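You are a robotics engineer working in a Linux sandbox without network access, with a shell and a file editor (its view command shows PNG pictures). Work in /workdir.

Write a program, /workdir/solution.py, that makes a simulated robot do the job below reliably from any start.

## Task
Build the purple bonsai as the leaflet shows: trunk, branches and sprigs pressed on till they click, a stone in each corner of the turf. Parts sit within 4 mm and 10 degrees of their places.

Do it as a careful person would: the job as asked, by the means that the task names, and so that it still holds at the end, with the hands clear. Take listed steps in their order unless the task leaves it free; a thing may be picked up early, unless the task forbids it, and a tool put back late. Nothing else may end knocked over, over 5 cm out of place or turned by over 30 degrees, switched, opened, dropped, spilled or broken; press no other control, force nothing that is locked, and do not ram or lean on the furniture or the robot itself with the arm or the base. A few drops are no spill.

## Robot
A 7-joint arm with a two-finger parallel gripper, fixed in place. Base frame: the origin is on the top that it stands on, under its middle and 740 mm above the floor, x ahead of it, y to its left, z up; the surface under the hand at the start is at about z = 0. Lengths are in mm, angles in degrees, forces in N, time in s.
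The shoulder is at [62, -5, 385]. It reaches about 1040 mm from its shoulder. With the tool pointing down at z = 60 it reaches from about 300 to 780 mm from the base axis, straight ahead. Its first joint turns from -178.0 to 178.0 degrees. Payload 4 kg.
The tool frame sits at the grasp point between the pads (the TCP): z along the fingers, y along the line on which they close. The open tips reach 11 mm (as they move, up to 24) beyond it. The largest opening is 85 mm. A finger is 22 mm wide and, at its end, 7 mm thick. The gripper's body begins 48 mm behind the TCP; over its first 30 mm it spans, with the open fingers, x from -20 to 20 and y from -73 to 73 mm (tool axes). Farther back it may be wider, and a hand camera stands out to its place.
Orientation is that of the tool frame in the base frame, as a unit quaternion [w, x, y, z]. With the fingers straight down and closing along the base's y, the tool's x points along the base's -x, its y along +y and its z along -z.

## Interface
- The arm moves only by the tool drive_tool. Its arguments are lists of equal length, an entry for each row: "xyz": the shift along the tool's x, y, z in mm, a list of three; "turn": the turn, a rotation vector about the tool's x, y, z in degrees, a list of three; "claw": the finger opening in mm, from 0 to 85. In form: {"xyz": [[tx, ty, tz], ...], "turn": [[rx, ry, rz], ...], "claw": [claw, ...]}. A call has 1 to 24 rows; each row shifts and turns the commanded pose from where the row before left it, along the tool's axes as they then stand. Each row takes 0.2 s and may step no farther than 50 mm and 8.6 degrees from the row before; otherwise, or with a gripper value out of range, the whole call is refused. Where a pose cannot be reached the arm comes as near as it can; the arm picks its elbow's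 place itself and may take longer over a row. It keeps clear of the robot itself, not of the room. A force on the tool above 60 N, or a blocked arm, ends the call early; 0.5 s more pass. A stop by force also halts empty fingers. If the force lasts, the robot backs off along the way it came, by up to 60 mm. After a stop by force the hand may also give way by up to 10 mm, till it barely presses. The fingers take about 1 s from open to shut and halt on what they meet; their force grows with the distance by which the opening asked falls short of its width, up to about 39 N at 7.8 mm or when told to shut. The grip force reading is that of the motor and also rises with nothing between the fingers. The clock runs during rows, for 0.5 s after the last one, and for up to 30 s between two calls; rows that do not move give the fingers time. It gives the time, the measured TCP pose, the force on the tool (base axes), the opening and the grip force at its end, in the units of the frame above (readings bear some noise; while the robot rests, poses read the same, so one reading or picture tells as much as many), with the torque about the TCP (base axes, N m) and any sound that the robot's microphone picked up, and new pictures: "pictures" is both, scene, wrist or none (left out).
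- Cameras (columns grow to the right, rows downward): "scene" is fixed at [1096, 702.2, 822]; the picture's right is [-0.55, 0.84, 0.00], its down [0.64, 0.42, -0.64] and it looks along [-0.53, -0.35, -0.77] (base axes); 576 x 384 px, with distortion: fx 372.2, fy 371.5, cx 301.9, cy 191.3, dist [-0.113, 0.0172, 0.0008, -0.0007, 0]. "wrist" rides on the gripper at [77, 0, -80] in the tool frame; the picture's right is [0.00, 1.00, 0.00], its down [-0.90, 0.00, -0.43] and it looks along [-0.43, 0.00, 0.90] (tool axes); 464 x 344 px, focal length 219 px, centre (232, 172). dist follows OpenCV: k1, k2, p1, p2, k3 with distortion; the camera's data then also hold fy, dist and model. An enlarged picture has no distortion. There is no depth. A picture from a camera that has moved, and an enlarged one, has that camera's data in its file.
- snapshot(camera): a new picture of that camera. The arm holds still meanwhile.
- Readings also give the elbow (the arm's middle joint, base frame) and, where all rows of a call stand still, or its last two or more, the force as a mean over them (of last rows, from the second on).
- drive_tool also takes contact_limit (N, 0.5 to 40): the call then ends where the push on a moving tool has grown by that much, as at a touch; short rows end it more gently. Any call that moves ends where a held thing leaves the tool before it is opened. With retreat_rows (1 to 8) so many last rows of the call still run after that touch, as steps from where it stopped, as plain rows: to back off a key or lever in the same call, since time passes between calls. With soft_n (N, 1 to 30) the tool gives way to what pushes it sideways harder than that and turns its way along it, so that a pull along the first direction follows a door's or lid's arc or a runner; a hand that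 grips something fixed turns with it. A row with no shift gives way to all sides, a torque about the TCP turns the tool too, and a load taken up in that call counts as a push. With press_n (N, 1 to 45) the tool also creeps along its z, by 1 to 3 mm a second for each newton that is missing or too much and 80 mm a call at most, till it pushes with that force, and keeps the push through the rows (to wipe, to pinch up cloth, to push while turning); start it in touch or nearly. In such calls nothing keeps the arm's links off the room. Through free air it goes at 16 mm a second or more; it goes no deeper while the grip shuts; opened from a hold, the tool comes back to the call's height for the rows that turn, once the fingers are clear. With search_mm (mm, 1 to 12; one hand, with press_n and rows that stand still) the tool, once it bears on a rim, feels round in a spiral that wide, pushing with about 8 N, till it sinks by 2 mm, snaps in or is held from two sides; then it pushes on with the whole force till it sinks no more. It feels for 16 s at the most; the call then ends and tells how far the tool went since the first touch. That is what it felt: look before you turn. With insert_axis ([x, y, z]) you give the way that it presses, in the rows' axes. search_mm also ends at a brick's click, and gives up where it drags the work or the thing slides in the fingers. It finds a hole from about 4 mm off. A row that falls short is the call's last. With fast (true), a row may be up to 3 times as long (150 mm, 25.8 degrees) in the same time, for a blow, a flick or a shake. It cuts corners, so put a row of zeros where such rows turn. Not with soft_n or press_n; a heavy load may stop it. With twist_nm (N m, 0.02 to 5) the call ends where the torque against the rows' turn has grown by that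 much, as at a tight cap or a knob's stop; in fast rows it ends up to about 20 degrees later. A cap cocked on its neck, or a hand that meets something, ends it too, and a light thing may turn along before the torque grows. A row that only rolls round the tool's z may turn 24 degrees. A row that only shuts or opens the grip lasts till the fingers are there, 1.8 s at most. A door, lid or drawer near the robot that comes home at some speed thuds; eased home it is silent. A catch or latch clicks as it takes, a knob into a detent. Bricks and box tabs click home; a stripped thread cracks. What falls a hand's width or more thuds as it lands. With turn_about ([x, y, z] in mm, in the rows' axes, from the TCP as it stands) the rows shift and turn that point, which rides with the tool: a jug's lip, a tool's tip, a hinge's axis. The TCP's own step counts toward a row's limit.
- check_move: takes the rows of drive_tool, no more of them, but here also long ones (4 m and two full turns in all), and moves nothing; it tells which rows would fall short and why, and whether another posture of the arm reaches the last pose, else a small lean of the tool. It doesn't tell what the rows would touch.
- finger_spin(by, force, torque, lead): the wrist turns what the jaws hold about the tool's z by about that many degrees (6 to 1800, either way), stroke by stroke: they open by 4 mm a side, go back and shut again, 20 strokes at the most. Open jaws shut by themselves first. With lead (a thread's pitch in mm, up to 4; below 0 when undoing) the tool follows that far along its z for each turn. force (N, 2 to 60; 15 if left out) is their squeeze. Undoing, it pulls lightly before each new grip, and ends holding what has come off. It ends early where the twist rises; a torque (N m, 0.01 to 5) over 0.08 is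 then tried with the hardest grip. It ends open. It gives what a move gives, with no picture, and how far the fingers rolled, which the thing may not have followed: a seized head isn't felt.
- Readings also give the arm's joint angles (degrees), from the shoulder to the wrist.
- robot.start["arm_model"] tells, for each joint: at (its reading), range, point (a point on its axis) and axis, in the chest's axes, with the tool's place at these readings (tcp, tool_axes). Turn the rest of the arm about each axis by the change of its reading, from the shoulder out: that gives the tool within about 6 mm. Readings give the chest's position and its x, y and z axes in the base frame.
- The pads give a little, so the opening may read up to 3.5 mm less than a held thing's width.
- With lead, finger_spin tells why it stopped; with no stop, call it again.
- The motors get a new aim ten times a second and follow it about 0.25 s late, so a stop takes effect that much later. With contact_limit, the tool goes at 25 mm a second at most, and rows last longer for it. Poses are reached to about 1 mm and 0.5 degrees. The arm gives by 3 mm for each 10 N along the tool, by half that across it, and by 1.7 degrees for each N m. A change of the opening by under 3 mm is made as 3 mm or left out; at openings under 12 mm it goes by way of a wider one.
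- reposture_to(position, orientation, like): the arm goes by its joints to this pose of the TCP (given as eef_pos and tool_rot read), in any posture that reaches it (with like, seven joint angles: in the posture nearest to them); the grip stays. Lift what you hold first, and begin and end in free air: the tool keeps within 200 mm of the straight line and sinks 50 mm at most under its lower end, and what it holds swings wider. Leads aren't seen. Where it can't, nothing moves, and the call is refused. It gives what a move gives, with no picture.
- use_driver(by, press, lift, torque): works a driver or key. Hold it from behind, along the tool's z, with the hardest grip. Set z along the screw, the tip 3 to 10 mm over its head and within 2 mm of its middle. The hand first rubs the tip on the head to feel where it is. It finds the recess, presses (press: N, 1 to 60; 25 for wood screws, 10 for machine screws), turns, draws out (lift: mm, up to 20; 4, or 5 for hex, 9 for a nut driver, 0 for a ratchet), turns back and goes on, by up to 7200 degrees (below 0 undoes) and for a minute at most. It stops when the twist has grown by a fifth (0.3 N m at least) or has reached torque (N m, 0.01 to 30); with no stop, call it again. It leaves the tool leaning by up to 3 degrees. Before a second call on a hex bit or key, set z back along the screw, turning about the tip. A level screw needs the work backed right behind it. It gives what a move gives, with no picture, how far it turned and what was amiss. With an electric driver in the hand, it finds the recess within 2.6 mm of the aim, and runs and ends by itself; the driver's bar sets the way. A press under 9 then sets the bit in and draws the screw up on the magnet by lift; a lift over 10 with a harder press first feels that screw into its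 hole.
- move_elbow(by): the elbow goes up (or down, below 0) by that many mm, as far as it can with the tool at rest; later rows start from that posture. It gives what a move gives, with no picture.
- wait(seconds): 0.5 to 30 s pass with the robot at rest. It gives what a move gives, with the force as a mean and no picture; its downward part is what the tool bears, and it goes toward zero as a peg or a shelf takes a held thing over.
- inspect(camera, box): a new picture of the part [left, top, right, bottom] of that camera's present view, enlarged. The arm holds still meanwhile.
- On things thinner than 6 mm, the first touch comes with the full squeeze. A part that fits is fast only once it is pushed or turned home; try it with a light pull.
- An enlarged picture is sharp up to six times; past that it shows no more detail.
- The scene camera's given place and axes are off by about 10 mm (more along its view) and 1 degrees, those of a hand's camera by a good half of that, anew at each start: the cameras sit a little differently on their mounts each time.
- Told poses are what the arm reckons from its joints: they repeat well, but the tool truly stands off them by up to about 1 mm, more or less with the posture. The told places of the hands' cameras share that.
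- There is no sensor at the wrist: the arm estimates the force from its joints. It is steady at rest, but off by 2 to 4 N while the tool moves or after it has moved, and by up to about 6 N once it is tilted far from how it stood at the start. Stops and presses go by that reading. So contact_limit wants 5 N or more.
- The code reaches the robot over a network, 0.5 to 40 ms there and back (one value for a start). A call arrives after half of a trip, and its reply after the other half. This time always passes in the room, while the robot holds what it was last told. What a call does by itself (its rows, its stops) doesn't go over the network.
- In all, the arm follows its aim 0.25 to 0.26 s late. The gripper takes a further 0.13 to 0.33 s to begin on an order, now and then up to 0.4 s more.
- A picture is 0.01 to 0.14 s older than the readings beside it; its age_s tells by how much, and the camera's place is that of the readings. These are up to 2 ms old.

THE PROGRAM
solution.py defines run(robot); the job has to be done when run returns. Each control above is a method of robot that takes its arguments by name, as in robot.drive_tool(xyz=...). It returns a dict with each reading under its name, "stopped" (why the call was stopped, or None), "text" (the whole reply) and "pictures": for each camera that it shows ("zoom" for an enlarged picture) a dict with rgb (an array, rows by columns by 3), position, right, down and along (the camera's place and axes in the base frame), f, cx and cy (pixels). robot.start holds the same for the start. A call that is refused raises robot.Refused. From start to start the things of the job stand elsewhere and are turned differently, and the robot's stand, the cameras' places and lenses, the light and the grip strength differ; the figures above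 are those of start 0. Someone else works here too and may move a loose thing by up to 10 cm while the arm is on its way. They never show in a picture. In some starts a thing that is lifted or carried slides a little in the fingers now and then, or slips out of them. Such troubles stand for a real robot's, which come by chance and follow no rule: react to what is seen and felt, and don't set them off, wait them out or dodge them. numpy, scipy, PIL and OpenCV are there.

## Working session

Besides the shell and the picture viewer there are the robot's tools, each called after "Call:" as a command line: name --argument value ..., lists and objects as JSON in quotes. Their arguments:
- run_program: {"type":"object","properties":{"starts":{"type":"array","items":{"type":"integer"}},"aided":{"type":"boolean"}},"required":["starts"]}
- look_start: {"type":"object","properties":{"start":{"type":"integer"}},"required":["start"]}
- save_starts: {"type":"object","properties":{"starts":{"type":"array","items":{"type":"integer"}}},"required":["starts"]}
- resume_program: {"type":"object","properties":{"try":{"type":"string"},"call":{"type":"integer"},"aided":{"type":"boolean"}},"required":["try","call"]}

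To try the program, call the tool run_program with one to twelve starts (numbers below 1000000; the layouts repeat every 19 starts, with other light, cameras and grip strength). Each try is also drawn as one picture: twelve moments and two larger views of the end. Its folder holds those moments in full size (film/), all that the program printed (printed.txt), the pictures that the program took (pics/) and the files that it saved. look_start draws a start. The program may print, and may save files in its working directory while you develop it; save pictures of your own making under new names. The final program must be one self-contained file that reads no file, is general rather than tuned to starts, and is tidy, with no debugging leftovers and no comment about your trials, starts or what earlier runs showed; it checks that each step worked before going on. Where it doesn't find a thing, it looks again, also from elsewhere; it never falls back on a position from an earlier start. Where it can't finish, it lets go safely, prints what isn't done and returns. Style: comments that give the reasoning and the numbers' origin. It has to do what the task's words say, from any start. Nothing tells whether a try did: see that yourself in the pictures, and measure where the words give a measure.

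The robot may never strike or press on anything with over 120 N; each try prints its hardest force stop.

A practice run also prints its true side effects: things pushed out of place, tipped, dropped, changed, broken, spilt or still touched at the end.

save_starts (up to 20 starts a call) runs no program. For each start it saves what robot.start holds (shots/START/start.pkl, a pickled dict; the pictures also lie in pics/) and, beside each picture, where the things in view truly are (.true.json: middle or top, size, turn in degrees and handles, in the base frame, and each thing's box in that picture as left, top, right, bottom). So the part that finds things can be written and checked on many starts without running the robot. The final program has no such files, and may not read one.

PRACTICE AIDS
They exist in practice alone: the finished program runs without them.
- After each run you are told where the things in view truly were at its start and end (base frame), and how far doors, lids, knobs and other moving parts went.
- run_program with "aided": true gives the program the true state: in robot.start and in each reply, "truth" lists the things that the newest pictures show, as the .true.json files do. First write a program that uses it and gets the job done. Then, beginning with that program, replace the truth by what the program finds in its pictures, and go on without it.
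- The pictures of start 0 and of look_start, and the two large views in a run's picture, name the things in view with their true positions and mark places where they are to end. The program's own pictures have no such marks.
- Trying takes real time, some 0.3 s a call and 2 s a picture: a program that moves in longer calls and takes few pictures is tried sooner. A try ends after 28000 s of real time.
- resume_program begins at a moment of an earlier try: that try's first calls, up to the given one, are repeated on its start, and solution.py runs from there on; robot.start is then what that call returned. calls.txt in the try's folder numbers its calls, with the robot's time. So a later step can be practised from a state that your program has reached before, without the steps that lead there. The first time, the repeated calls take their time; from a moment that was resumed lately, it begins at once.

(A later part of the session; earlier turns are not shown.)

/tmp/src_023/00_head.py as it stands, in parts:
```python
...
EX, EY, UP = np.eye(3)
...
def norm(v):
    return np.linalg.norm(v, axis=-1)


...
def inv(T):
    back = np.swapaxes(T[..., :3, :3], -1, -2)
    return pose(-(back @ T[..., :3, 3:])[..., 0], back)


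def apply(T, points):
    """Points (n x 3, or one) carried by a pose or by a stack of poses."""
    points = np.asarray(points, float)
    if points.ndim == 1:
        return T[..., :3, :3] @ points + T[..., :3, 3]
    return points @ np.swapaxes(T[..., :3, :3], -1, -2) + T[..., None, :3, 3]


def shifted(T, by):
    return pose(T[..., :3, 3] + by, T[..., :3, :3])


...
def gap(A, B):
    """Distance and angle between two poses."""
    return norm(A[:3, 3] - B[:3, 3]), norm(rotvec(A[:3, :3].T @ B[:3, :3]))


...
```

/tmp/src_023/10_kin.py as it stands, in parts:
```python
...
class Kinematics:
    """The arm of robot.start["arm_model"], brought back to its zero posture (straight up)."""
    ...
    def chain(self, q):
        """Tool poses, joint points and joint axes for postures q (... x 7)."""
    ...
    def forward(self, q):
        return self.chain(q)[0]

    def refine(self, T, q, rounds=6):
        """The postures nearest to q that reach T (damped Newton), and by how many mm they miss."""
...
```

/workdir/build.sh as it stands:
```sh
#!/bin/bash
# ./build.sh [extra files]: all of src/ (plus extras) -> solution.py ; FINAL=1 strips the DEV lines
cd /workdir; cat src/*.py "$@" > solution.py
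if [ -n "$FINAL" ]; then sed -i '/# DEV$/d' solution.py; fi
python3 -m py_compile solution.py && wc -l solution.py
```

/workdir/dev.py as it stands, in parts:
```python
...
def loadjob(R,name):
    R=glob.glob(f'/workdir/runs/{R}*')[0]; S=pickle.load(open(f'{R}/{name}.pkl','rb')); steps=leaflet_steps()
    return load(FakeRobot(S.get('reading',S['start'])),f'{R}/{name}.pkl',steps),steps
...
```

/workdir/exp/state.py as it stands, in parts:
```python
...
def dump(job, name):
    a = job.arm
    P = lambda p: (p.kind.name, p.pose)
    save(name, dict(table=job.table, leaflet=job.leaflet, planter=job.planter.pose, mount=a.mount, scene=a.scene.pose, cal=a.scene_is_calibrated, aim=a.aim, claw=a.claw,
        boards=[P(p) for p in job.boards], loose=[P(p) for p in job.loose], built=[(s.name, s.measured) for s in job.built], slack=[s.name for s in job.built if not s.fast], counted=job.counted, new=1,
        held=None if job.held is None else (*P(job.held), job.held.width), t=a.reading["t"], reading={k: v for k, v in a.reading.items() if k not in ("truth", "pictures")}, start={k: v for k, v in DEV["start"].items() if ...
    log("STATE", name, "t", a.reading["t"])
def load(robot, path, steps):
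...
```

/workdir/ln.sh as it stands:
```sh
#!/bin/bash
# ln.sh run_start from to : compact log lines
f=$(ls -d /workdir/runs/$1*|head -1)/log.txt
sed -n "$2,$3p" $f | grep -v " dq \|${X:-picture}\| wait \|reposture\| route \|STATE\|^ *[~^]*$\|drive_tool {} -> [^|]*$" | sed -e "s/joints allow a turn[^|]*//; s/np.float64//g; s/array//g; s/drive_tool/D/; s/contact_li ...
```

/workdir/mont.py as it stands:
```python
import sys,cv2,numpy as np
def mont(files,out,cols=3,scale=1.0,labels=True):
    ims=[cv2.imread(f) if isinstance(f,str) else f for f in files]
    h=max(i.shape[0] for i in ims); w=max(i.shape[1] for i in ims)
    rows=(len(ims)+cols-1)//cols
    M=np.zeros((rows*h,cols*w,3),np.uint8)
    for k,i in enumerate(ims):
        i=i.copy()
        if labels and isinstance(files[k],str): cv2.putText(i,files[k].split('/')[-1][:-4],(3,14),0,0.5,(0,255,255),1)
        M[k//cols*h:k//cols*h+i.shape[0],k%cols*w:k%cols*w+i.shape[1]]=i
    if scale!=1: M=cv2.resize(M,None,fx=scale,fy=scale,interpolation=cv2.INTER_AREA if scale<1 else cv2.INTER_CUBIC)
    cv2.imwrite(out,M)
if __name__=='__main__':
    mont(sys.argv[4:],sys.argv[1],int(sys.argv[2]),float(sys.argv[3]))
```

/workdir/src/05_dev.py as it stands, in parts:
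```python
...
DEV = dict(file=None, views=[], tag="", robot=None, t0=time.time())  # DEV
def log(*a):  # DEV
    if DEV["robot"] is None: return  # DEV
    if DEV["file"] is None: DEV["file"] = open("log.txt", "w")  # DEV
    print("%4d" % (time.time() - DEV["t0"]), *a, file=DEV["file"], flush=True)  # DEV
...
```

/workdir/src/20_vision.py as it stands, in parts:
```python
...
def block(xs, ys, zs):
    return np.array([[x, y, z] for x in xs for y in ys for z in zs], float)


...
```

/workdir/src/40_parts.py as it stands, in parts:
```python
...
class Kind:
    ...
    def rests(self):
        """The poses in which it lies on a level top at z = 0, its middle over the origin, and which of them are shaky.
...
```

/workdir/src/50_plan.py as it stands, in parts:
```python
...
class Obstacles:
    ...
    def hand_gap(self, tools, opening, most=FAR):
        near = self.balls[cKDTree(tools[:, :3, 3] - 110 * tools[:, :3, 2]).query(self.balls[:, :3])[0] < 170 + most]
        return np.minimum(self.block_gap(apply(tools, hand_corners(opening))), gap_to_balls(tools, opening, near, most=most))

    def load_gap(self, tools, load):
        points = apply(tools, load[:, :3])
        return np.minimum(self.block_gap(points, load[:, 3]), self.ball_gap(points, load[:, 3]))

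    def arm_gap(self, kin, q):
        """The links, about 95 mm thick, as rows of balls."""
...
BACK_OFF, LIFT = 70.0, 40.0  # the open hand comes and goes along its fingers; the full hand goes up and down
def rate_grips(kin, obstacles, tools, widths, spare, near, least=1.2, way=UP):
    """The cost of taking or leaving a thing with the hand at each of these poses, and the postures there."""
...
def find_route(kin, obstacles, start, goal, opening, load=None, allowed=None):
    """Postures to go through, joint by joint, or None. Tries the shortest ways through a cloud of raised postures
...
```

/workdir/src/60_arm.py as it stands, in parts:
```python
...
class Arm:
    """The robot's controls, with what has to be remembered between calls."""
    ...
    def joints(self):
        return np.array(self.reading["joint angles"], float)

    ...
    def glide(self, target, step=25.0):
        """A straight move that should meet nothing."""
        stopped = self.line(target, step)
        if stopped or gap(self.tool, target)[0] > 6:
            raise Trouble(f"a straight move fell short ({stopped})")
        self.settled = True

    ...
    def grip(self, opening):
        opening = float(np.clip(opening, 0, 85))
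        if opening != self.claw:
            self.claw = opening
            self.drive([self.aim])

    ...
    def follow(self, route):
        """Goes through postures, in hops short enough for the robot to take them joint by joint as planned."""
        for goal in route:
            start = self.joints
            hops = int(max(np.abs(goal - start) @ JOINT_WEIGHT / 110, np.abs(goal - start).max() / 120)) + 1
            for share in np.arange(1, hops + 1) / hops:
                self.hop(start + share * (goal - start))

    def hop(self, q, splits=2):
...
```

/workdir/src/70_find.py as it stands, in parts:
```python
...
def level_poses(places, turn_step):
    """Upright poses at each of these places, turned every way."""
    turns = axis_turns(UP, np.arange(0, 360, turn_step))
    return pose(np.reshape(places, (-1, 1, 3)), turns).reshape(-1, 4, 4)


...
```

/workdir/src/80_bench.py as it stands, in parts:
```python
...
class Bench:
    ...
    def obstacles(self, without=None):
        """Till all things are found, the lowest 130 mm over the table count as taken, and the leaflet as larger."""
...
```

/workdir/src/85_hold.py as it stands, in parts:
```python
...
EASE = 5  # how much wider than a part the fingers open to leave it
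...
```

```bash
cd /workdir && ./ln.sh 025_start0 745 860
```

```text
 547 ===== forked branch
 547 ranks [20.7]
 556 forked branch [((1.66), (0.66), ([729., 136., 24.])), ((1.07), (0.23), ([728., 135., 22.])), ((0.82), (0.18), ([727., 136., 32.])), ((0.73), (0.13), ([729., 146., 35.]))]
 556 stock [('forke', 729, 136, 24, 70)] 11
 556 located match 0.66 397
 556 truth [732.0, 135.0, 23.0] 127.0 70 err [-1.4 0.5 1.6] az -98 tilt 69
 556 pick 3 seat 8 both 0 best inf
 559 detour 10.2 73 69
 562 grip 3 cost 10.2 width 11.0 z in part [ 0.4 -0.7 -0.6] at [18.9 44. 64. ] z [ 0.3 0. -1. ]
 563 sharpened 0.5 0.3 match 0.70 746
 563 truth [732.0, 135.0, 23.0] 127.0 70 err [-1.6 0.3 1. ] az -98 tilt 70
 566 D {'cl': 7} -> t641 [721.5, 129.1, 76.7] F[-0.2, 0.0, 1.1] w22.4 
 570 D {'cl': 25} -> t646 [721.6, 128.8, 117.5] F[0.1, 0.1, -0.1] w11.5 
 573 in hand tries 29 score 0.21
 573 in hand [0. 0. 0.] [0. 0. 0.] match 0.32 145
 573 truth [715.0, 123.0, 62.0] 169.0 44 err [15.5 12.1 2.6] az -98 tilt 70
 573 TROUBLE the forked branch is not to be made out in the fingers
 573 bring [40.3 40.3 40.4 40.4] 65
 578 D {'cl': 6} -> t652 [675.7, 90.9, 90.3] F[0.3, -0.5, 0.5] w11.5 | stopped in row 10
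 580 D {'cl': 6} -> t654 [675.8, 90.3, 89.0] F[-0.2, 1.1, 0.3] w11.5 | stopped in row 4
 583 D {'cl': 6} -> t656 [675.5, 90.9, 87.4] F[0.2, 1.2, 0.6] w11.2 | stopped in row 3
 584 laid down at [ 0. -0.4 14.9] [708.5 126.2 8.7] [-0.8 -0. 0.5] tilt 57
 586 ranks [24.4]
 596 forked branch [((1.69), (0.68), ([662., 81., 20.])), ((1.41), (0.45), ([662., 81., 21.])), ((0.89), (0.2), ([657., 83., 24.])), ((0.79), (0.14), ([664., 74., 28.]))]
 596 stock [('forke', 662, 81, 20, 59)] 11
 596 located match 0.71 415
 596 truth [664.0, 81.0, 19.0] -170.0 58 err [-0.8 0.6 1.7] az -57 tilt 58
 596 pick 0 seat 8 both 0 best inf
 598 detour 15.5 68 88
 603 grip 6 cost 15.5 width 14.0 z in part [ 0.4 -0.1 -0.9] at [20.5 33.1 69. ] z [ 0.7 0.2 -0.7]
 604 sharpened 1.0 0.1 match 0.75 703
 604 truth [664.0, 81.0, 19.0] -170.0 58 err [-1. 0.4 0.8] az -57 tilt 58
 606 D {'cl': 7} -> t688 [654.4, 77.6, 67.0] F[-0.9, -0.2, 2.2] w25.5 
 610 D {'cl': 25} -> t693 [655.2, 76.9, 107.0] F[-0.3, -0.9, 0.7] w11.5 
 613 in hand tries 29 score 0.73
 613 in hand [-1.4 4.6 5.9] [-15.8 -3. 9.1] match 0.83 131
 613 truth [657.0, 81.0, 60.0] 177.0 49 err [-1.8 0.5 -3. ] az -75 tilt 47
 613 bring [12.2 12.2 12.3 12.3] 43
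 621 TROUBLE the arm was stopped on its way (the arm was blocked (upper arm on something outside); 
 622 bring [40.9 41.2 41.3 41.6] 96
 623 TROUBLE the arm was stopped on its way (the arm was blocked (upper arm on something outside); 
 624 bring [40.9 41.2 41.3 41.6] 96
 627 D {'cl': 5} -> t711 [696.5, 214.9, 279.3] F[1.7, 3.4, -1.2] w11.5 | the upper arm leant on something, up to 77 N | hardest press of base, trunk or arm so far: 75 N | stops so far: 7 | stopped in 
```

```bash
cd /workdir && sed -n 838,862p runs/025_start0/log.txt | cut -c1-420; ls runs/025_start0 runs/025_start0/film; cat src/10_kin.py; cat src/05_dev.py
```

```text
 613    truth [657.0, 81.0, 60.0] 177.0 49 err [-1.8  0.5 -3. ] az -75 tilt 47
 613 bring [12.2 12.2 12.3 12.3] 43
 613 route 2 miss 0.0 [ 12.  53.  -1.  87.  17.  34. 157.]
 618 reposture_to {} -> t701 [730.1, 172.8, 333.2] F[-0.9, -0.1, 0.5] w11.5 
 618    dq [ 1. -0.  1. -0.  3.  0. -3.]
 621 reposture_to {} -> t704 [710.7, 161.1, 244.6] F[-3.9, 15.5, 9.8] w11.5 the upper arm leant on something, up to 62 N | hardest press of base, trunk or arm so far: 57 N | stops so far: 1 | stopped: the arm was blocked (upper arm on something outside); the commanded pose is now the measured one
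 621    dq [-31.  -1. -42.  -5.   2.  -3. -59.]
 621 TROUBLE the arm was stopped on its way (the arm was blocked (upper arm on something outside); the commanded pose is now the measured one)
 621 STATE trouble1 t 704.5
 622 wait {'seconds': 0.5} -> t706 [707.4, 174.3, 252.7] F[-4.3, 21.0, 14.6] w11.5 the upper arm leant on something, up to 74 N | hardest press of base, trunk or arm so far: 68 N | stops so far: 2 | stopped: the arm was blocked (upper arm on something outside); the commanded pose is now the measured one
 622 bring [40.9 41.2 41.3 41.6] 96
 622 route 1 miss 0.0 [  1.  59.  -0. 120.  17. -55. -37.]
 623 reposture_to {} -> t706 [707.3, 172.3, 250.9] F[0.2, 7.5, 3.3] w11.5 the upper arm leant on something, up to 75 N | hardest press of base, trunk or arm so far: 70 N | stops so far: 3 | stopped: the arm was blocked (upper arm on something outside); the commanded pose is now the measured one
 623    dq [ -9.  -5. -21. -19.   1.  43.  69.]
 623 TROUBLE the arm was stopped on its way (the arm was blocked (upper arm on something outside); the commanded pose is now the measured one)
 623 STATE trouble2 t 706.4
 624 wait {'seconds': 0.5} -> t707 [704.4, 185.1, 258.7] F[-1.7, 14.9, 9.1] w11.5 the upper arm leant on something, up to 76 N | hardest press of base, trunk or arm so far: 70 N | stops so far: 4 | stopped: the arm was blocked (upper arm on something outside); the commanded pose is now the measured one
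 624 bring [40.9 41.2 41.3 41.6] 96
 624 route 1 miss 0.0 [  1.  59.  -0. 120.  17. -55. -37.]
 626 reposture_to {} -> t709 [702.1, 193.8, 264.5] F[-3.0, 17.2, 13.0] w11.5 the upper arm leant on something, up to 82 N | hardest press of base, trunk or arm so far: 75 N | stops so far: 5 | stopped: the arm was blocked (upper arm on something outside); the commanded pose is now the measured one
 626    dq [-10.  -4. -24. -18.   1.  42.  75.]
 627 wait {'seconds': 0.5} -> t710 [699.6, 203.4, 271.2] F[-1.0, 9.8, 6.0] w11.5 the upper arm leant on something, up to 72 N | hardest press of base, trunk or arm so far: 75 N | stops so far: 6 | stopped: the arm was blocked (upper arm on something outside); the commanded pose is now the measured one
 627 drive_tool {'contact_limit': 5} -> t711 [696.5, 214.9, 279.3] F[1.7, 3.4, -1.2] w11.5 joints allow a turn about the tool's z of: [350.0, -90.0] | the upper arm leant on something, up to 77 N | hardest press of base, trunk or arm so far: 75 N | stops so far: 7 | stopped in row 1: the arm was blocked (upper arm on something outside); the commanded pose is now the measured one
 629 drive_tool {} -> t713 [697.5, 209.1, 275.1] F[-1.4, 0.3, -1.3] w16.4 joints allow a turn about the tool's z of: [350.0, -90.0] | the upper arm leant on something, up to 74 N | hardest press of base, trunk or arm so far: 75 N | stops so far: 7
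 630 drive_tool {} -> t715 [685.8, 209.1, 282.7] F[-0.5, 1.1, -1.4] w16.4 joints allow a turn about the tool's z of: [350.0, -90.0] | the upper arm leant on something, up to 61 N | hardest press of base, trunk or arm so far: 75 N | stops so far: 8 | stopped in row 4: the arm was blocked (upper arm on something outside); the commanded pose is now the measured one
runs/025_start0:
bench.pkl
calls.txt
done0.pkl
done1.pkl
done2.pkl
done3.pkl
done4.pkl
done5.pkl
done6.pkl
film
film.png
held0.pkl
held1.pkl
held2.pkl
held3.pkl
held4.pkl
held5.pkl
held6.pkl
lineup23.pkl
lineup33.pkl
lineup43.pkl
lineup53.pkl
lineup63.pkl
lineup77.pkl
lineup87.pkl
log.txt
pics
printed.txt
set5.pkl
solution.py
trouble0.pkl
trouble1.pkl
trouble2.pkl
views.pkl

runs/025_start0/film:
00_0s.png
01_22s.png
02_55s.png
03_78s.png
04_131s.png
05_170s.png
06_231s.png
07_288s.png
08_360s.png
09_455s.png
10_593s.png
11_715s.png
# ---------------------------------------------------------------- kinematics

def axis_turns(axis, angles):
    """Rotation matrices about one axis for an array of angles."""
    cross = np.cross(np.eye(3), axis)
    a = np.radians(angles)[..., None, None]
    return np.eye(3) + np.sin(a) * cross + (1 - np.cos(a)) * (cross @ cross)


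class Kinematics:
    """The arm of robot.start["arm_model"], brought back to its zero posture (straight up)."""

    def __init__(self, start):
        model = start["arm_model"]
        chest = pose(start["chest position"], np.array(start["chest axes"]).T)
        points = apply(chest, model["point"])
        axes = unit(np.array(model["axis"]) @ chest[:3, :3].T)
        tool = chest @ pose(model["tcp"], Rotation.from_matrix(np.array(model["tool_axes"]).T).as_matrix())
        for j, angle in enumerate(model["at"]):
            turn = rot(-angle * axes[j])
            undo = pose(points[j] - turn @ points[j], turn)
            points[j + 1:], axes[j + 1:] = apply(undo, points[j + 1:]), axes[j + 1:] @ turn.T
            tool = undo @ tool
        self.points, self.axes, self.tool = points, axes, tool
        self.low, self.high = np.array(model["range"], float).T
        self.shoulder = np.array([points[0, 0], points[0, 1], points[1, 2]])
        self.upper, self.fore = points[3, 2] - points[1, 2], points[5, 2] - points[3, 2]
        self.hand = tool[2, 3] - points[5, 2]

    def chain(self, q):
        """Tool poses, joint points and joint axes for postures q (... x 7)."""
        q = np.asarray(q, float)
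        R, p = np.eye(3), np.zeros(3)
        points, axes = [], []
        for j in range(7):
            points.append(np.broadcast_to(R @ self.points[j] + p, q.shape[:-1] + (3,)))
            axes.append(np.broadcast_to(R @ self.axes[j], q.shape[:-1] + (3,)))
            R = R @ axis_turns(self.axes[j], q[..., j])
            p = points[-1] - R @ self.points[j]
        return pose(p, R) @ self.tool, np.stack(points, -2), np.stack(axes, -2)

    def forward(self, q):
        return self.chain(q)[0]

    def refine(self, T, q, rounds=6):
        """The postures nearest to q that reach T (damped Newton), and by how many mm they miss."""
        q = np.array(q, float)
        for step in range(rounds + 1):
            now, points, axes = self.chain(q)
            turn = 0.5 * np.cross(now[..., :3, :3], T[..., :3, :3], axis=-2).sum(-1)
            error = np.concatenate([T[..., :3, 3] - now[..., :3, 3], 300 * turn], -1)  # 300 mm weigh as 1 rad
            if step == rounds:
                return q, norm(error)
            J = np.concatenate([np.cross(axes, now[..., None, :3, 3] - points), 300 * axes], -1)
            Jt = np.swapaxes(J, -1, -2)
            move = (J @ np.linalg.solve(Jt @ J + 100 * np.eye(6), error[..., None]))[..., 0]
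            q = np.clip(q + np.clip(np.degrees(move), -15, 15), self.low, self.high)

    def postures(self, T, swivels=(0, -25, 25, -50, 50)):
        """Closed-form postures (poses x swivels*2 x 7) of the arm without its 12 mm link offsets,
        for elbows swung so far from straight up and both wrist flips; NaN where out of reach."""
        reach = T[:, :3, 3] - self.hand * T[:, :3, 2] - self.shoulder
        d = norm(reach)
        bend = (d ** 2 - self.upper ** 2 - self.fore ** 2) / (2 * self.upper * self.fore)
        q4 = np.arccos(np.where(np.abs(bend) < 1, bend, np.nan))[:, None]
        lift = np.arctan2(self.fore * np.sin(q4), self.upper + self.fore * np.cos(q4))[..., None]
        line = unit(reach)[:, None]
        side = unit(np.cross(UP, line))
        s = np.radians(swivels)[None, :, None]
        hinge = np.cos(s) * side - np.sin(s) * np.cross(line, side)
        upper = np.cos(lift) * line + np.sin(lift) * np.cross(line, hinge)
        elbow = np.stack([np.cross(hinge, upper), hinge, upper], -1)
        # Of the shoulder's two solutions, the one whose first joint faces the wrist.
        sign = np.where(np.sum(upper[..., :2] * line[..., :2], -1) < 0, -1.0, 1.0)
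        q1, q2, q3 = self.euler(elbow, sign)
        wrist = np.swapaxes(elbow @ axis_turns(EY, np.degrees(q4)), -1, -2) @ (T[:, None, :3, :3] @ self.tool[:3, :3].T)
        out = []
        for flip in (1.0, -1.0):
            q5, q6, q7 = self.euler(wrist, flip)
            out.append(np.stack([q1, q2, -q3, np.broadcast_to(q4, q1.shape), -q5, q6, -q7], -1))
        return np.degrees(np.concatenate(out, 1))

    @staticmethod
    def euler(R, sign):
        """Angles of R = Rz Ry Rz, the middle one with the given sign."""
        return (np.arctan2(sign * R[..., 1, 2], sign * R[..., 0, 2]), sign * np.arccos(np.clip(R[..., 2, 2], -1, 1)),
                np.arctan2(sign * R[..., 2, 1], -sign * R[..., 2, 0]))

    def slack(self, q):
        """Degrees left to the nearest joint limit; NaN postures get a large negative value."""
        return np.nan_to_num(np.minimum(q - self.low, self.high - q).min(-1), nan=-999)


import pickle, time, sys, traceback  # DEV
np.set_printoptions(precision=1, suppress=True, linewidth=200)  # DEV
DEV = dict(file=None, views=[], tag="", robot=None, t0=time.time())  # DEV
def log(*a):  # DEV
    if DEV["robot"] is None: return  # DEV
    if DEV["file"] is None: DEV["file"] = open("log.txt", "w")  # DEV
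    print("%4d" % (time.time() - DEV["t0"]), *a, file=DEV["file"], flush=True)  # DEV
def brief(r):  # DEV
    known = ("t:", "eef_pos", "tool_rot", "ft_force", "mean force", "moment", "grip", "joint angles", "elbow", "chest")  # DEV
    extra = " | ".join(l for l in r["text"].splitlines() if not l.startswith(known))  # DEV
    return "t%.0f %s F%s w%.1f %s" % (r["t"], r["eef_pos"], r["ft_force"], r["grip_width"], extra[:330])  # DEV
def keep(view, picture, arm):  # DEV
    view.number = len(DEV["views"]) + 1  # DEV
    DEV["views"].append(dict({k: v for k, v in picture.items() if k != "rgb"}, tool=None if view.fixed else view.tool, pose=view.pose, opening=arm.opening, q=arm.joints, arm_tool=arm.tool, tag=DEV["tag"], sum=int(picture["rgb"].sum())))  # DEV
    log("picture", view.number, DEV["tag"], "f%d" % picture["f"])  # DEV
def save(name, thing):  # DEV
    pickle.dump(thing, open(name + ".pkl", "wb"))  # DEV
def note_truth(part, tool=np.eye(4)):  # DEV
    things = DEV.get("truth") or []  # DEV
    things = things["things"] if isinstance(things, dict) else things  # DEV
    T = tool @ part.pose  # DEV
    centre = {"sprig": (0, 0, 30), "stone": (0, 0, 10), "trunk": (1, 17, 89), "long branch": (48, -1, 37), "short branch": (39.5, 0, 36), "forked branch": (34, 0, 37)}[part.kind.name]  # DEV
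    mine = apply(T, centre)  # DEV
    near = [t for t in things if part.kind.name in t["name"]]  # DEV
    if near: t = min(near, key=lambda t: norm(t["centre"] - mine)); log("   truth", t["centre"], t["yaw"], t["tilt"], "err", mine - t["centre"], "az %.0f tilt %.0f" % (azimuth_of(T[:3, 0]), angle_between(T[:3, 2], UP)))  # DEV
```

View /workdir/runs/025_start0/film/11_715s.png

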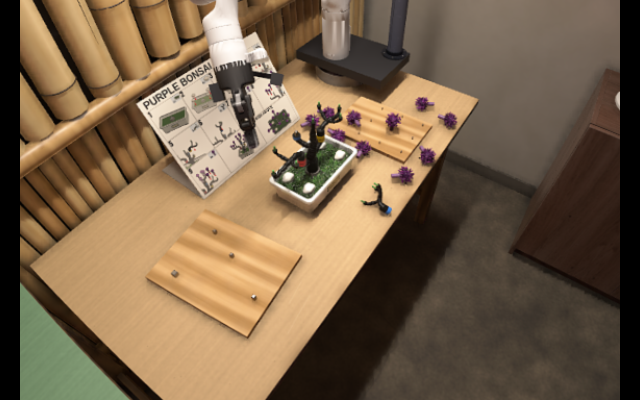

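```bash
cd /workdir && cat dev.py | head -70; cat exp/state.py exp/cfg.py prep.py; grep -n "reposture" runs/025_start0/calls.txt | tail -5 | cut -c1-400
```

```text
# offline helpers
import sys,os,glob,pickle,json,time
src=''.join(open(f).read() for f in sorted(glob.glob('/workdir/src/*.py')))
exec(compile(src,'src','exec'),globals())
from mont import mont
np.set_printoptions(precision=2,suppress=True,linewidth=170)
def logview(p,mount=None,bias=0):
    if p['cam']=='scene': return View(p,Body(Shape([]),np.eye(4)))
    tool=shifted(told_camera(p)@inv(NOMINAL_MOUNT),-np.asarray(bias))
    return View(p,hand_body(p['grip']),tool,NOMINAL_MOUNT if mount is None else mount)
def draw(view,bodies,k=1,gamma=0.7,fitted=True):
    keep=view.pose,view.tool
    if fitted and hasattr(view,'fitted'):
        if not view.fixed: view.tool=view.fitted@inv(view.pose)@view.tool
        view.pose=view.fitted
    im=(255*(view.rgb[...,::-1]/255)**gamma).astype(np.uint8)
    im=cv2.resize(im,None,fx=k,fy=k,interpolation=cv2.INTER_CUBIC)
    o=outline(view,bodies,3)
    if o is not None:
        for u in view.project(o['point'])[0]:
            u=(u+.5)*k-.5; im[int(round(u[1])),int(round(u[0]))]=(255,255,0)
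            if k>1: im[int(round(u[1])),int(round(u[0]))-1]=(255,255,0)
    view.pose,view.tool=keep
    return im
def six(M,N=None): 
    N=NOMINAL_MOUNT if N is None else N
    return np.r_[M[:3,3]-N[:3,3],rotvec(M[:3,:3]@N[:3,:3].T)]
def baviews(R,tags):
    ba=pickle.load(open('/workdir/tmp/ba.pkl','rb'))[R]
    L=[p for p in pickle.load(open(f'/workdir/runs/{R}/log.pkl','rb')) if p['cam']=='wrist']
    V=[]
    for p,C in zip(L,ba['cams']):
        if p['tag'] in tags: V.append(View(p,hand_body(p['grip']),C@inv(ba['mount']),ba['mount']))
    return V
def shapefit(make,theta,sigma,sets,reaches,extra=None,hand=hand_body,view_play=ARM_PLAY,verbose=True):
    """sets: list of (body,views[,others]); joint GN over theta, body poses, view jitter + dilation"""
    theta=np.array(theta,float); t0=theta.copy(); nt=len(theta); sigma=np.broadcast_to(sigma,theta.shape)
    allv=[v for s in sets for v in s[1]]; cam0={id(v):(v.pose,v.tool) for v in allv}; jit={id(v):np.zeros(7) for v in allv}
    for reach in reaches:
        shape=make(theta); alts=[make(theta+0.05*np.eye(nt)[k]) for k in range(nt)]
        N=nt+6*len(sets)+7*len(allv); H=np.zeros((N,N)); g=np.zeros(N)
        H[range(nt),range(nt)]=sigma**-2.; g[:nt]=(t0-theta)/sigma**2
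        if extra:
            e0=extra(theta); E=np.array([(extra(theta+0.05*np.eye(nt)[k])-e0)/0.05 for k in range(nt)]).T; H[:nt,:nt]+=E.T@E; g[:nt]-=E.T@e0
        c=nt+6*len(sets); errs=[]
        for si,s in enumerate(sets):
            b=s[0]; b.shape=shape; sl=slice(nt+6*si,nt+6*si+6); H[sl,sl]+=np.diag(b.play**-2.)
            for v in s[1]:
                pl=np.r_[view_play,0.4]; H[c:c+7,c:c+7]+=np.diag(pl**-2.); g[c:c+7]-=jit[id(v)]/pl**2
                o=measure_outline(v,[b]+(list(s[2]) if len(s)>2 else []),reach)
                if o is not None:
                    o={k:x[o['body']==0] for k,x in o.items()}; T=b.placed(v); eye=apply(inv(T),v.pose[:3,3]); n=len(o['offset'])
                    def pts(sh):
                        P=[p[1] for p in sh.pieces(eye)]; st=np.cumsum([0]+[len(p) for p in P])[o['piece']]; P=np.vstack(P)
                        return P[st+o['corners'][:,0]]*(1-o['share'][:,None])+P[st+o['corners'][:,1]]*o['share'][:,None]
                    if n:
                        p0=pts(shape); pull=o['pull']@T[:3,:3]; J=np.zeros((n,N))
                        for k in range(nt): J[:,k]=np.sum((pts(alts[k])-p0)*pull,1)/0.05
                        J[:,sl]=twist_rows(o,slice(None),T[:3,3],v.tool[:3,:3] if b.held else np.eye(3))
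                        if not b.held: J[:,c:c+6]=-twist_rows(o,slice(None),v.pose[:3,3])
                        J[:,c+6]=1; e=o['offset']-jit[id(v)][6]; wd=np.maximum(.3*reach*o['scale'],.5); w=o['clear']/(1+(e/wd)**2)**2/np.maximum(wd,1)**2
                        H+=J.T@(J*w[:,None]); g+=J.T@(w*e); errs+=list((e/o['scale'])[o['clear']>.5])
                c+=7
        d=np.linalg.solve(H,g); theta+=d[:nt]; c=nt+6*len(sets)
        for si,s in enumerate(sets):
            s[0].pose=nudged(s[0].pose,d[nt+6*si:nt+6*si+6])
            for v in s[1]:
                jit[id(v)]+=d[c:c+7]; c+=7; C,Tl=cam0[id(v)]; v.pose=nudged(C,jit[id(v)])
                if Tl is not None: v.tool=v.pose@inv(C)@Tl
    if verbose: print('median err mm',np.median(np.abs(errs)),len(errs),'dil',np.mean([j[6] for j in jit.values()]),'jit',np.std([j[:6] for j in jit.values()],0))
KINDS = {k.name: k for k in (PLANTER, STONE, SPRIG, *BLACK_KINDS, *BOARDS)}
def dump(job, name):
    a = job.arm
    P = lambda p: (p.kind.name, p.pose)
    save(name, dict(table=job.table, leaflet=job.leaflet, planter=job.planter.pose, mount=a.mount, scene=a.scene.pose, cal=a.scene_is_calibrated, aim=a.aim, claw=a.claw,
        boards=[P(p) for p in job.boards], loose=[P(p) for p in job.loose], built=[(s.name, s.measured) for s in job.built], slack=[s.name for s in job.built if not s.fast], counted=job.counted, new=1,
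        held=None if job.held is None else (*P(job.held), job.held.width), t=a.reading["t"], reading={k: v for k, v in a.reading.items() if k not in ("truth", "pictures")}, start={k: v for k, v in DEV["start"].items() if k != "truth"}))
    log("STATE", name, "t", a.reading["t"])
def load(robot, path, steps):
    S = pickle.load(open(path, "rb"))
    now = robot.start
    class R:
        start = S["start"]
    job = Job(R); a = job.arm; a.robot = robot; a.reading = now; DEV["start"] = S["start"]
    if "joint angles" not in now: a.call("wait", seconds=0.5)
    a.mount, a.scene.pose, a.scene_is_calibrated, a.aim, a.claw = S["mount"], S["scene"], S["cal"], S["aim"], S["claw"]
    job.table, job.leaflet, job.surveyed = S["table"], S["leaflet"], True
    job.planter = Part(PLANTER, S["planter"], play=(15, 15, 0.5, 0.05, 0.05, 5))
    job.boards = [Part(KINDS[k], T) for k, T in S["boards"]]; job.loose = [Part(KINDS[k], T) for k, T in S["loose"]]
    for name, seat in S["built"]:
        s = [s for s in steps if s.name == name][0]; s.measured = seat if "new" in S else None; job.built.append(s); s.fast = name not in S.get("slack", ())
    job.counted = S.get("counted", 18)
    if S["held"]:
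        k, T, w = S["held"]; job.held = Part(KINDS[k], T, (1.2, 1.0, 1.2, 3, 6, 3)); job.held.held, job.held.width = True, w
        if k == "sprig": job.held.shape = sprig_shape(min(a.opening / 40, 1))
    return job
class Resumed:
    def __init__(s, robot): s.real, s.start = robot, pickle.load(open(RESUME, "rb"))["start"]
RESUME=None; STOP=99; PATIENCE=3; SKIP=()
def HOOK(job, steps):
    pass
#!/usr/bin/env python3
# prep.py [run state [stop]] : builds solution.py (optionally to resume) and tells the call number
import sys,glob,pickle,os
a=sys.argv[1:]; main=os.environ.get('MAIN','')
path=None; stop=int(a[2]) if len(a)>2 else 99
if a and a[0]!='-':
    R=glob.glob(f'/workdir/runs/{a[0]}*')[0]; path=f'{R}/{a[1]}.pkl'; t=pickle.load(open(path,'rb'))['t']
    calls=[l.split() for l in open(R+'/calls.txt') if l[0].isdigit()]
    n=max(int(c[0]) for c in calls if float(c[1])<=t+0.45); print(os.path.basename(R),'call',n,'t',t,calls[n-1:n+1])
open('/workdir/exp/cfg.py','w').write(f'RESUME={path!r}; STOP={stop}; PATIENCE={os.environ.get("PAT",3)}; SKIP={os.environ.get("SKIP","()")}\ndef HOOK(job, steps):\n    '+os.environ.get('HOOK','pass')+'\n')
os.system('cd /workdir && ./build.sh exp/cfg.py exp/state.py '+main)
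410:410 683.5 s reposture_to
420:420 700.9 s reposture_to
421:421 704.5 s reposture_to
423:423 706.4 s reposture_to
425:425 709.3 s reposture_to
```

```bash
cd /workdir && grep -n "TABLE_DEPTH\|TABLE_HALF" src/*.py | head; sed -n '/^def find_table/,/^def /p' src/70_find.py; sed -n '/^def loadjob/,/^def /p;/^def resumed/,/^def /p' dev.py; cat > tmp/w1.py <<'E'
from dev import *
S=pickle.load(open('runs/025_start0/trouble1.pkl','rb'))
kin=Kinematics(S['start']); r=S['reading']; q=np.array(r['joint angles']); print(q, r['elbow'])
T,P,A=kin.chain(q); print(apply(inv(S['table']),P)); print(S['table'],S['leaflet'])
print(apply(inv(S['table']),r['elbow']))
for k in (2,):
    S=pickle.load(open('runs/025_start0/trouble%d.pkl'%k,'rb')); r=S['reading']; print(r['joint angles'],apply(inv(S['table']),r['elbow']))
E
python tmp/w1.py
```

```text
src/70_find.py:59:TABLE_HALF, TABLE_DEPTH = 640.0, 700.0
src/70_find.py:61:                *edge_probes(block([TABLE_HALF], np.linspace(30, 250, 6), [0]), EX, (8, 20, 50, 100)),
src/70_find.py:62:                *edge_probes(block([-TABLE_HALF], np.linspace(30, 600, 12), [0]), -EX, (8, 20, 50, 100))]
src/80_bench.py:28:        walls = [[0, -1, 0, TABLE_DEPTH - 45], [-1, 0, 0, TABLE_HALF + 250]]  # the bamboo wall's rails; the side wall
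src/80_bench.py:40:        return (np.abs(local[..., 0]) < TABLE_HALF - margin) & (local[..., 1] > margin) & (local[..., 1] < TABLE_DEPTH - margin)
def find_table(views, leaflet):
    poses = leaflet @ pose(block(np.arange(-300, 301, 30), np.arange(-500, -420, 15), [0]))
    return climb(poses, lambda T: probe_score(T, TABLE_PROBES, views), np.array([20, 20, 0, 0, 0, 4]), rounds=9)[0][0]


def calibrate_scene(view, planter):
def resumed(R):
    """views of a (possibly resumed) run: the last len(views) pictures"""
    R=glob.glob(f'/workdir/runs/{R}*')[0]; M=pickle.load(open(R+'/views.pkl','rb'))
    F=sorted([f for f in glob.glob(R+'/pics/*.png') if int(os.path.basename(f).split('_')[0])>0],key=lambda f:int(os.path.basename(f).split('_')[0]))
    class L(dict):
        def __missing__(s,k):
            m=M[k-1]
            for f in F[max(k-1+len(F)-len(M)-3,0):]:
                rgb=cv2.imread(f)[...,::-1]
                if int(rgb.sum())==m['sum']: break
            else: raise KeyError(k)
            p=dict(m,rgb=rgb)
            if m['tool'] is None: v=View(p,robot_body(KIN,m['q'],m['opening']),m['arm_tool']); v.pose=m['pose']
            else: v=View(p,hand_body(m['opening']),m['tool'],inv(m['tool'])@m['pose'])
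            v.tag=m['tag']; v.number=k; v.meta=m; v.file=f; s[k]=v; return v
    V=L(); V.tags=[m['tag'] for m in M]; return V
exec(open('/workdir/exp/state.py').read(),globals())
def loadjob(R,name):
def loadjob(R,name):
    R=glob.glob(f'/workdir/runs/{R}*')[0]; S=pickle.load(open(f'{R}/{name}.pkl','rb')); steps=leaflet_steps()
    return load(FakeRobot(S.get('reading',S['start'])),f'{R}/{name}.pkl',steps),steps
def show(im,k=2):
[-19.4  51.5 -43.5  81.9  19.4  31.5  98.1] [366.0, -115.1, 649.9]
[[ 430.16  498.51  256.5 ]
 [ 431.94  503.58  384.8 ]
 [ 278.23  563.15  515.77]
 [ 123.59  611.4   650.13]
 [ -31.31  509.55  554.75]
 [-110.47  460.28  504.53]
 [-169.31  391.3   363.81]]
[[ -1.    -0.01   0.   494.18]
 [  0.01  -1.     0.   494.88]
 [  0.     0.     1.     0.  ]
 [  0.     0.     0.     1.  ]] [[ -1.    -0.03  -0.   533.2 ]
 [  0.03  -1.     0.    32.87]
 [ -0.     0.     1.     0.02]
 [  0.     0.     0.     1.  ]]
[123.24 611.   649.9 ]
[-18.6, 50.8, -43.7, 82.3, 19.2, 31.4, 101.2] [125.58 606.02 653.9 ]
```

```bash
cd /workdir && cat > tmp/w1.py <<'E'
from dev import *
job,steps=loadjob('025_start0','trouble1')
M=pickle.load(open('runs/025_start0/views.pkl','rb'))
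q0=M[-1]['q']; print(M[-1]['tag'],q0)
ob=job.obstacles(); kin=job.kin
print('blocked gap',ob.arm_gap(kin,job.arm.joints[None]))
G=np.array([12.,53,-1,87,17,34,157]); print(kin.forward(G)[:3,3])
r=find_route(kin,ob,q0,G,12,job.held.balls); print(r,[kin.forward(x)[:3,3] for x in r])
for q in (q0,G): 
    T=kin.forward(q[None]); print(ob.hand_gap(T,12),ob.arm_gap(kin,q[None]),ob.load_gap(T,job.held.balls))
print(kin.low,kin.high)
E
python tmp/w1.py; grep -h " dq " runs/02[345]*/log.txt | python -c "
import sys,re,numpy as np
A=np.array([[float(x) for x in re.findall(r'-?\d+\.',l.split('dq')[1])] for l in sys.stdin]); m=np.abs(A).max(1); print(len(A),[(t,(m>t).sum()) for t in (3,6,10,20,40)]); print(A[m>10])"
```

```text
held [  2.6  53.6  -1.2 118.5  11.3 -37.5 -35.6]
blocked gap [-11.4]
[632.04  81.17  93.75]
[array([  4.35,  32.91,  -9.86, 102.2 ,  23.23,  -7.4 ,  48.92]), array([ 12.,  53.,  -1.,  87.,  17.,  34., 157.])] [array([729.96, 172.86, 331.3 ]), array([632.04,  81.17,  93.75])]
[31.99] [40.] [29.64]
[40.] [40.] [35.76]
[-175. -126. -175.    2. -175. -117. -175.] [175. 126. 175. 145. 175. 117. 175.]
5625 [(3, np.int64(201)), (6, np.int64(19)), (10, np.int64(5)), (20, np.int64(4)), (40, np.int64(4))]
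[[  1.  -2.   2.  -2.   6.   7. -14.]
 [ -4.  12.  -3.  -5.  -4. -20. -56.]
 [-31.  -1. -42.  -5.   2.  -3. -59.]
 [ -9.  -5. -21. -19.   1.  43.  69.]
 [-10.  -4. -24. -18.   1.  42.  75.]]
```

```bash
cd /workdir && cat > exp/rep.py <<'E'
def run(robot):
    DEV["robot"] = robot; DEV["start"] = robot.start
    arm = Arm(robot)
    arm.glide(shifted(arm.aim, 80 * UP))
    arm.grip(12)
    W=np.array([4.35,32.91,-9.86,102.2,23.23,-7.4,48.92]); G=np.array([12.,53,-1,87,17,34,157])
    off=np.array([48,0,0,0,0,0,0.])
    def go(q,name):
        t=arm.reading["t"]; q0=arm.joints
        try: arm.hop(q,0)
        except Trouble as e: log("fail",e)
        log("##",name,"dt %.1f"%(arm.reading["t"]-t),"maxd %.0f"%np.abs(q-q0).max(),"dq",(arm.joints-q).round())
    arm.follow([W+off])
    for name,w,g in [("same",W,G),("q6 pos",W+[0,0,0,0,0,15,0],G),("q7 less",W,G-[0,0,0,0,0,0,50]),("q7 both less",W-[0,0,0,0,0,0,50],G-[0,0,0,0,0,0,50]),("higher",W,G-[0,10,0,0,0,0,0]),("half",W,(W+G)/2)]:
        arm.follow([(w+off+arm.joints)/2]); go(w+off,"to W"); go(g+off,name)
    log(arm.reading["text"])
E
MAIN=exp/rep.py ./prep.py - -
```

```text
2487 solution.py
```

Call:
run_program --starts '[0]'

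```text
start 0: the program ran to its end; ended at 79 s after 22 calls; force stops 0; side effects: none; picture: runs/026_start0/film.png
truly, at the start (base frame, mm): tree planter middle [520.0, 240.0, 41.0], turned 180.0 degrees; marble stone middle [475.0, 112.0, 10.0], turned 51.0 degrees; marble stone middle [510.0, 390.0, 10.0], turned -35.0 degrees; marble stone middle [563.0, 132.0, 10.0], turned 49.0 degrees; marble stone middle [377.0, 359.0, 10.0], turned -33.0 degrees; wrapped trunk middle [884.0, 372.0, 45.0], turned -109.0 degrees; long branch middle [885.0, 226.0, 50.0], turned -174.0 degrees; short branch middle [598.0, 395.0, 26.0], turned -100.0 degrees; forked branch middle [732.0, 135.0, 23.0], turned 127.0 degrees; round sprig middle [43.0, 350.0, 21.0], turned 30.0 degrees; round sprig middle [343.0, 189.0, 21.0], turned 171.0 degrees; round sprig middle [76.0, 444.0, 21.0], turned -176.0 degrees; round sprig middle [358.0, 291.0, 21.0], turned -80.0 degrees; round sprig middle [220.0, 317.0, 44.0], turned 180.0 degrees; round sprig middle [379.0, 436.0, 21.0], turned -139.0 degrees; round sprig middle [263.0, 455.0, 21.0], turned 144.0 degrees
truly, at the end (base frame, mm): tree planter middle [520.0, 240.0, 41.0], turned 180.0 degrees; marble stone middle [475.0, 112.0, 10.0], turned 51.0 degrees; marble stone middle [510.0, 390.0, 10.0], turned -35.0 degrees; marble stone middle [377.0, 359.0, 10.0], turned -33.0 degrees; wrapped trunk middle [884.0, 372.0, 45.0], turned -109.0 degrees; long branch middle [885.0, 226.0, 50.0], turned -174.0 degrees; short branch middle [598.0, 395.0, 26.0], turned -100.0 degrees; forked branch middle [732.0, 135.0, 23.0], turned 127.0 degrees; round sprig middle [43.0, 350.0, 21.0], turned 30.0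 degrees; round sprig middle [343.0, 189.0, 21.0], turned 171.0 degrees; round sprig middle [358.0, 291.0, 21.0], turned -80.0 degrees; round sprig middle [220.0, 317.0, 44.0], turned 180.0 degrees; round sprig middle [379.0, 436.0, 21.0], turned -139.0 degrees; round sprig middle [263.0, 455.0, 21.0], turned 144.0 degrees; round sprig middle [263.0, 209.0, 35.0], turned -34.0 degrees; round sprig middle [340.0, 86.0, 21.0], turned -111.0 degrees
```

```bash
cd /workdir && grep "##\|fail" runs/026_start0/log.txt; tail -15 runs/026_start0/log.txt | cut -c1-200
```

```text
   8 ## to W dt 0.8 maxd 1 dq [ 0. -0.  0.  0.  1.  0. -1.]
  11 ## same dt 6.0 maxd 109 dq [-1.  0. -2. -0.  2.  0. -2.]
  15 ## to W dt 3.4 maxd 55 dq [ 1. -0.  1.  0. -3. -0.  3.]
  18 ## q6 pos dt 6.0 maxd 105 dq [-2.  0. -3.  0.  4.  0. -3.]
  23 ## to W dt 3.3 maxd 52 dq [ 0. -0.  0.  0. -0. -0.  0.]
  25 ## q7 less dt 3.6 maxd 58 dq [-1.  0. -2. -0.  2.  0. -2.]
  29 ## to W dt 3.3 maxd 55 dq [-1. -0. -1.  0.  0.  0.  0.]
  33 ## q7 both less dt 6.0 maxd 108 dq [-1. -0. -1.  0.  2. -0. -2.]
  36 ## to W dt 2.3 maxd 27 dq [-0. -0. -0.  0.  1.  0. -0.]
  40 ## higher dt 6.0 maxd 108 dq [-1.  0. -2. -0.  3.  0. -3.]
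  45 ## to W dt 3.3 maxd 53 dq [-1. -0. -1.  0. -2.  0.  3.]
  47 ## half dt 3.3 maxd 51 dq [-2.  0. -2. -0.  5.  0. -5.]
  45 ## to W dt 3.3 maxd 53 dq [-1. -0. -1.  0. -2.  0.  3.]
  47 reposture_to {} -> t79 [394.4, 559.5, 193.9] F[-0.8, 2.2, -0.5] w12.2 
  47    dq [-2.  0. -2. -0.  5.  0. -5.]
  47 ## half dt 3.3 maxd 51 dq [-2.  0. -2. -0.  5.  0. -5.]
  47 t: 78.7
eef_pos: [394.4, 559.5, 193.9]
tool_rot: [0.139, -0.004, 0.966, 0.218]
ft_force: [-0.8, 2.2, -0.5]
moment: [-0.31, -0.09, -0.16]
grip_width: 12.2
gripper_force: 0.0
joint angles: [54.6, 43.2, -7.8, 94.5, 25.6, 13.8, 98.3]
elbow: [231.0, 231.1, 692.0]
chest position: [-0.0, -0.1, 384.8]
chest axes: [[1.0, 0.0, 0.0], [0.0, 1.0, 0.0], [0.0, 0.0, 1.0]]
```

```bash
cd /workdir && grep -n -B3 -A1 "dq \[ *-4\.  12\.\|dq \[  1\.  -2\.   2\.  -2\.   6" runs/02[345]*/log.txt | cut -c1-330; sed -n 415,422p runs/025_start0/calls.txt
```

```text
runs/023_start0/log.txt-6656-4426 reposture_to {} -> t5996 [620.4, 335.9, 289.7] F[0.8, 2.0, -2.4] w31.1 
runs/023_start0/log.txt-6657-4426    dq [-0.  0. -0. -0. -0.  0. -0.]
runs/023_start0/log.txt-6658-4429 reposture_to {} -> t5998 [709.8, 338.6, 109.0] F[-0.3, 1.8, -1.8] w0.7 heard: thud | stopped: the held thing left the tool; the commanded pose is now the measured one
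runs/023_start0/log.txt:6659:4429    dq [  1.  -2.   2.  -2.   6.   7. -14.]
runs/023_start0/log.txt-6660-4429 TROUBLE the arm was stopped on its way (the held thing left the tool; the commanded pose is now the measured one)
--
runs/023_start1/log.txt-2622-1655 bring [0.6 0.6 0.7 0.8]
runs/023_start1/log.txt-2623-1655 route 2 miss 0.0 [52. 44. -0. 88. 50. 88. 43.]
runs/023_start1/log.txt-2624-1657 reposture_to {} -> t2188 [555.8, 400.4, 103.6] F[3.0, 1.5, 3.0] w20.9 stopped: the held thing left the tool; the commanded pose is now the measured one
runs/023_start1/log.txt:2625:1657    dq [ -4.  12.  -3.  -5.  -4. -20. -56.]
runs/023_start1/log.txt-2626-1657 TROUBLE the arm was stopped on its way (the held thing left the tool; the commanded pose is now the measured one)
415 689.9 s drive_tool
416 690.9 s wait
417 693.2 s drive_tool
418 694.2 s wait
419 694.3 s inspect
420 700.9 s reposture_to
421 704.5 s reposture_to
422 705.5 s wait
```

```bash
cd /workdir && cat > tmp/w1.py <<'E'
from dev import *
job,steps=loadjob('025_start0','trouble1')
M=pickle.load(open('runs/025_start0/views.pkl','rb'))
ob=job.obstacles(); kin=job.kin; held=job.held; kind=held.kind
G=np.array([12.,53,-1,87,17,34,157])
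rest0=shifted(kin.forward(G)@held.pose,-LIFT*UP)
places = apply(job.table, block(np.arange(-540, 541, 20), np.arange(100, 500, 20), [0]))
places=places[norm(places[:,:2]-apply(rest0,kind.middle)[:2])<40]
R=(level_poses(places,30)[:,None]@kind.rests[0]).reshape(-1,4,4)
g=np.array([gap(r,rest0) for r in R]); k=np.argmin(g[:,0]+g[:,1]); print(g[k])
tool=R[k]@inv(held.pose)
cost,q=rate_grips(kin,ob,tool[None],np.array([held.width]),EASE,M[-1]['q'],-2)
q,miss=kin.refine(shifted(tool,LIFT*UP),q[0]); print(repr(q),miss)
pickle.dump(q,open('tmp/G.pkl','wb'))
E
python tmp/w1.py
cat > exp/rep.py <<'E'
def run(robot):
    DEV["robot"] = robot
    S = pickle.load(open("/workdir/runs/025_start0/trouble1.pkl", "rb"))
    class R: start = S["start"]
    arm = Arm(R); arm.robot = robot; arm.reading = robot.start
    G = pickle.load(open("/workdir/tmp/G.pkl", "rb"))
    def go(q,name):
        t=arm.reading["t"]; q0=arm.joints
        try: arm.hop(q,0)
        except Trouble as e: log("fail",e)
        log("##",name,"dt %.1f"%(arm.reading["t"]-t),"from",q0,"dq",(arm.joints-q).round())
    go(G,"same")
E
MAIN=exp/rep.py ./prep.py - -
```

```text
[5.23 0.44]
array([ 11.79,  52.7 ,  -1.13,  86.88,  17.49,  34.21, 157.07]) 5.330952609626827e-11
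2483 solution.py
```

Call:
resume_program --try "025_start0" --call 420

```text
start 0: the program ran to its end; ended at 704 s after 1 calls; force stops 0; side effects: tree forked is still touched; picture: runs/027_start0/film.png
truly, at the start (base frame, mm): tree planter middle [520.0, 240.0, 41.0], turned 180.0 degrees; marble stone middle [475.0, 112.0, 10.0], turned 51.0 degrees; marble stone middle [510.0, 390.0, 10.0], turned -35.0 degrees; marble stone middle [563.0, 132.0, 10.0], turned 49.0 degrees; marble stone middle [377.0, 359.0, 10.0], turned -33.0 degrees; wrapped trunk middle [884.0, 372.0, 45.0], turned -109.0 degrees; long branch middle [885.0, 226.0, 50.0], turned -174.0 degrees; short branch middle [598.0, 395.0, 26.0], turned -100.0 degrees; forked branch middle [732.0, 135.0, 23.0], turned 127.0 degrees; round sprig middle [43.0, 350.0, 21.0], turned 30.0 degrees; round sprig middle [343.0, 189.0, 21.0], turned 171.0 degrees; round sprig middle [76.0, 444.0, 21.0], turned -176.0 degrees; round sprig middle [358.0, 291.0, 21.0], turned -80.0 degrees; round sprig middle [220.0, 317.0, 44.0], turned 180.0 degrees; round sprig middle [379.0, 436.0, 21.0], turned -139.0 degrees; round sprig middle [263.0, 455.0, 21.0], turned 144.0 degrees
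truly, at the end (base frame, mm): tree planter middle [520.0, 240.0, 41.0], turned 180.0 degrees; marble stone middle [449.0, 274.0, 66.0], turned 178.0 degrees; marble stone middle [594.0, 274.0, 66.0], turned -180.0 degrees; marble stone middle [447.0, 206.0, 66.0], turned 176.0 degrees; marble stone middle [594.0, 206.0, 66.0], turned 180.0 degrees; wrapped trunk middle [529.0, 223.0, 153.0], turned 180.0 degrees; long branch middle [618.0, 239.0, 163.0], turned 179.0 degrees; short branch middle [449.0, 241.0, 182.0], turned 178.0 degrees; forked branch middle [666.0, 91.0, 66.0], turned 26.0 degrees; round sprig middle [43.0, 350.0, 21.0], turned 30.0 degrees; round sprig middle [343.0, 189.0, 21.0], turned 171.0 degrees; round sprig middle [76.0, 444.0, 21.0], turned -176.0 degrees; round sprig middle [358.0, 291.0, 21.0], turned -80.0 degrees; round sprig middle [220.0, 317.0, 44.0], turned 180.0 degrees; round sprig middle [379.0, 436.0, 21.0], turned -139.0 degrees; round sprig middle [263.0, 455.0, 21.0], turned 144.0 degrees
```

```bash
cd /workdir && cat runs/027_start0/log.txt | cut -c1-300; sed -n 419,423p runs/027_start0/calls.txt
```

```text
 566 reposture_to {} -> t704 [634.5, 78.9, 97.8] F[0.7, 0.9, 0.7] w11.5 the upper arm leant on something, up to 31 N
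 566    dq [-1.  0. -3.  0.  4.  0. -3.]
 566 ## same dt 6.6 from [  4.6  32.7  -9.3 102.3  25.4  -7.7  46.9] dq [-1.  0. -3.  0.  4.  0. -3.]
419 691.3 s inspect
420 697.9 s reposture_to
421 704.5 s reposture_to
```

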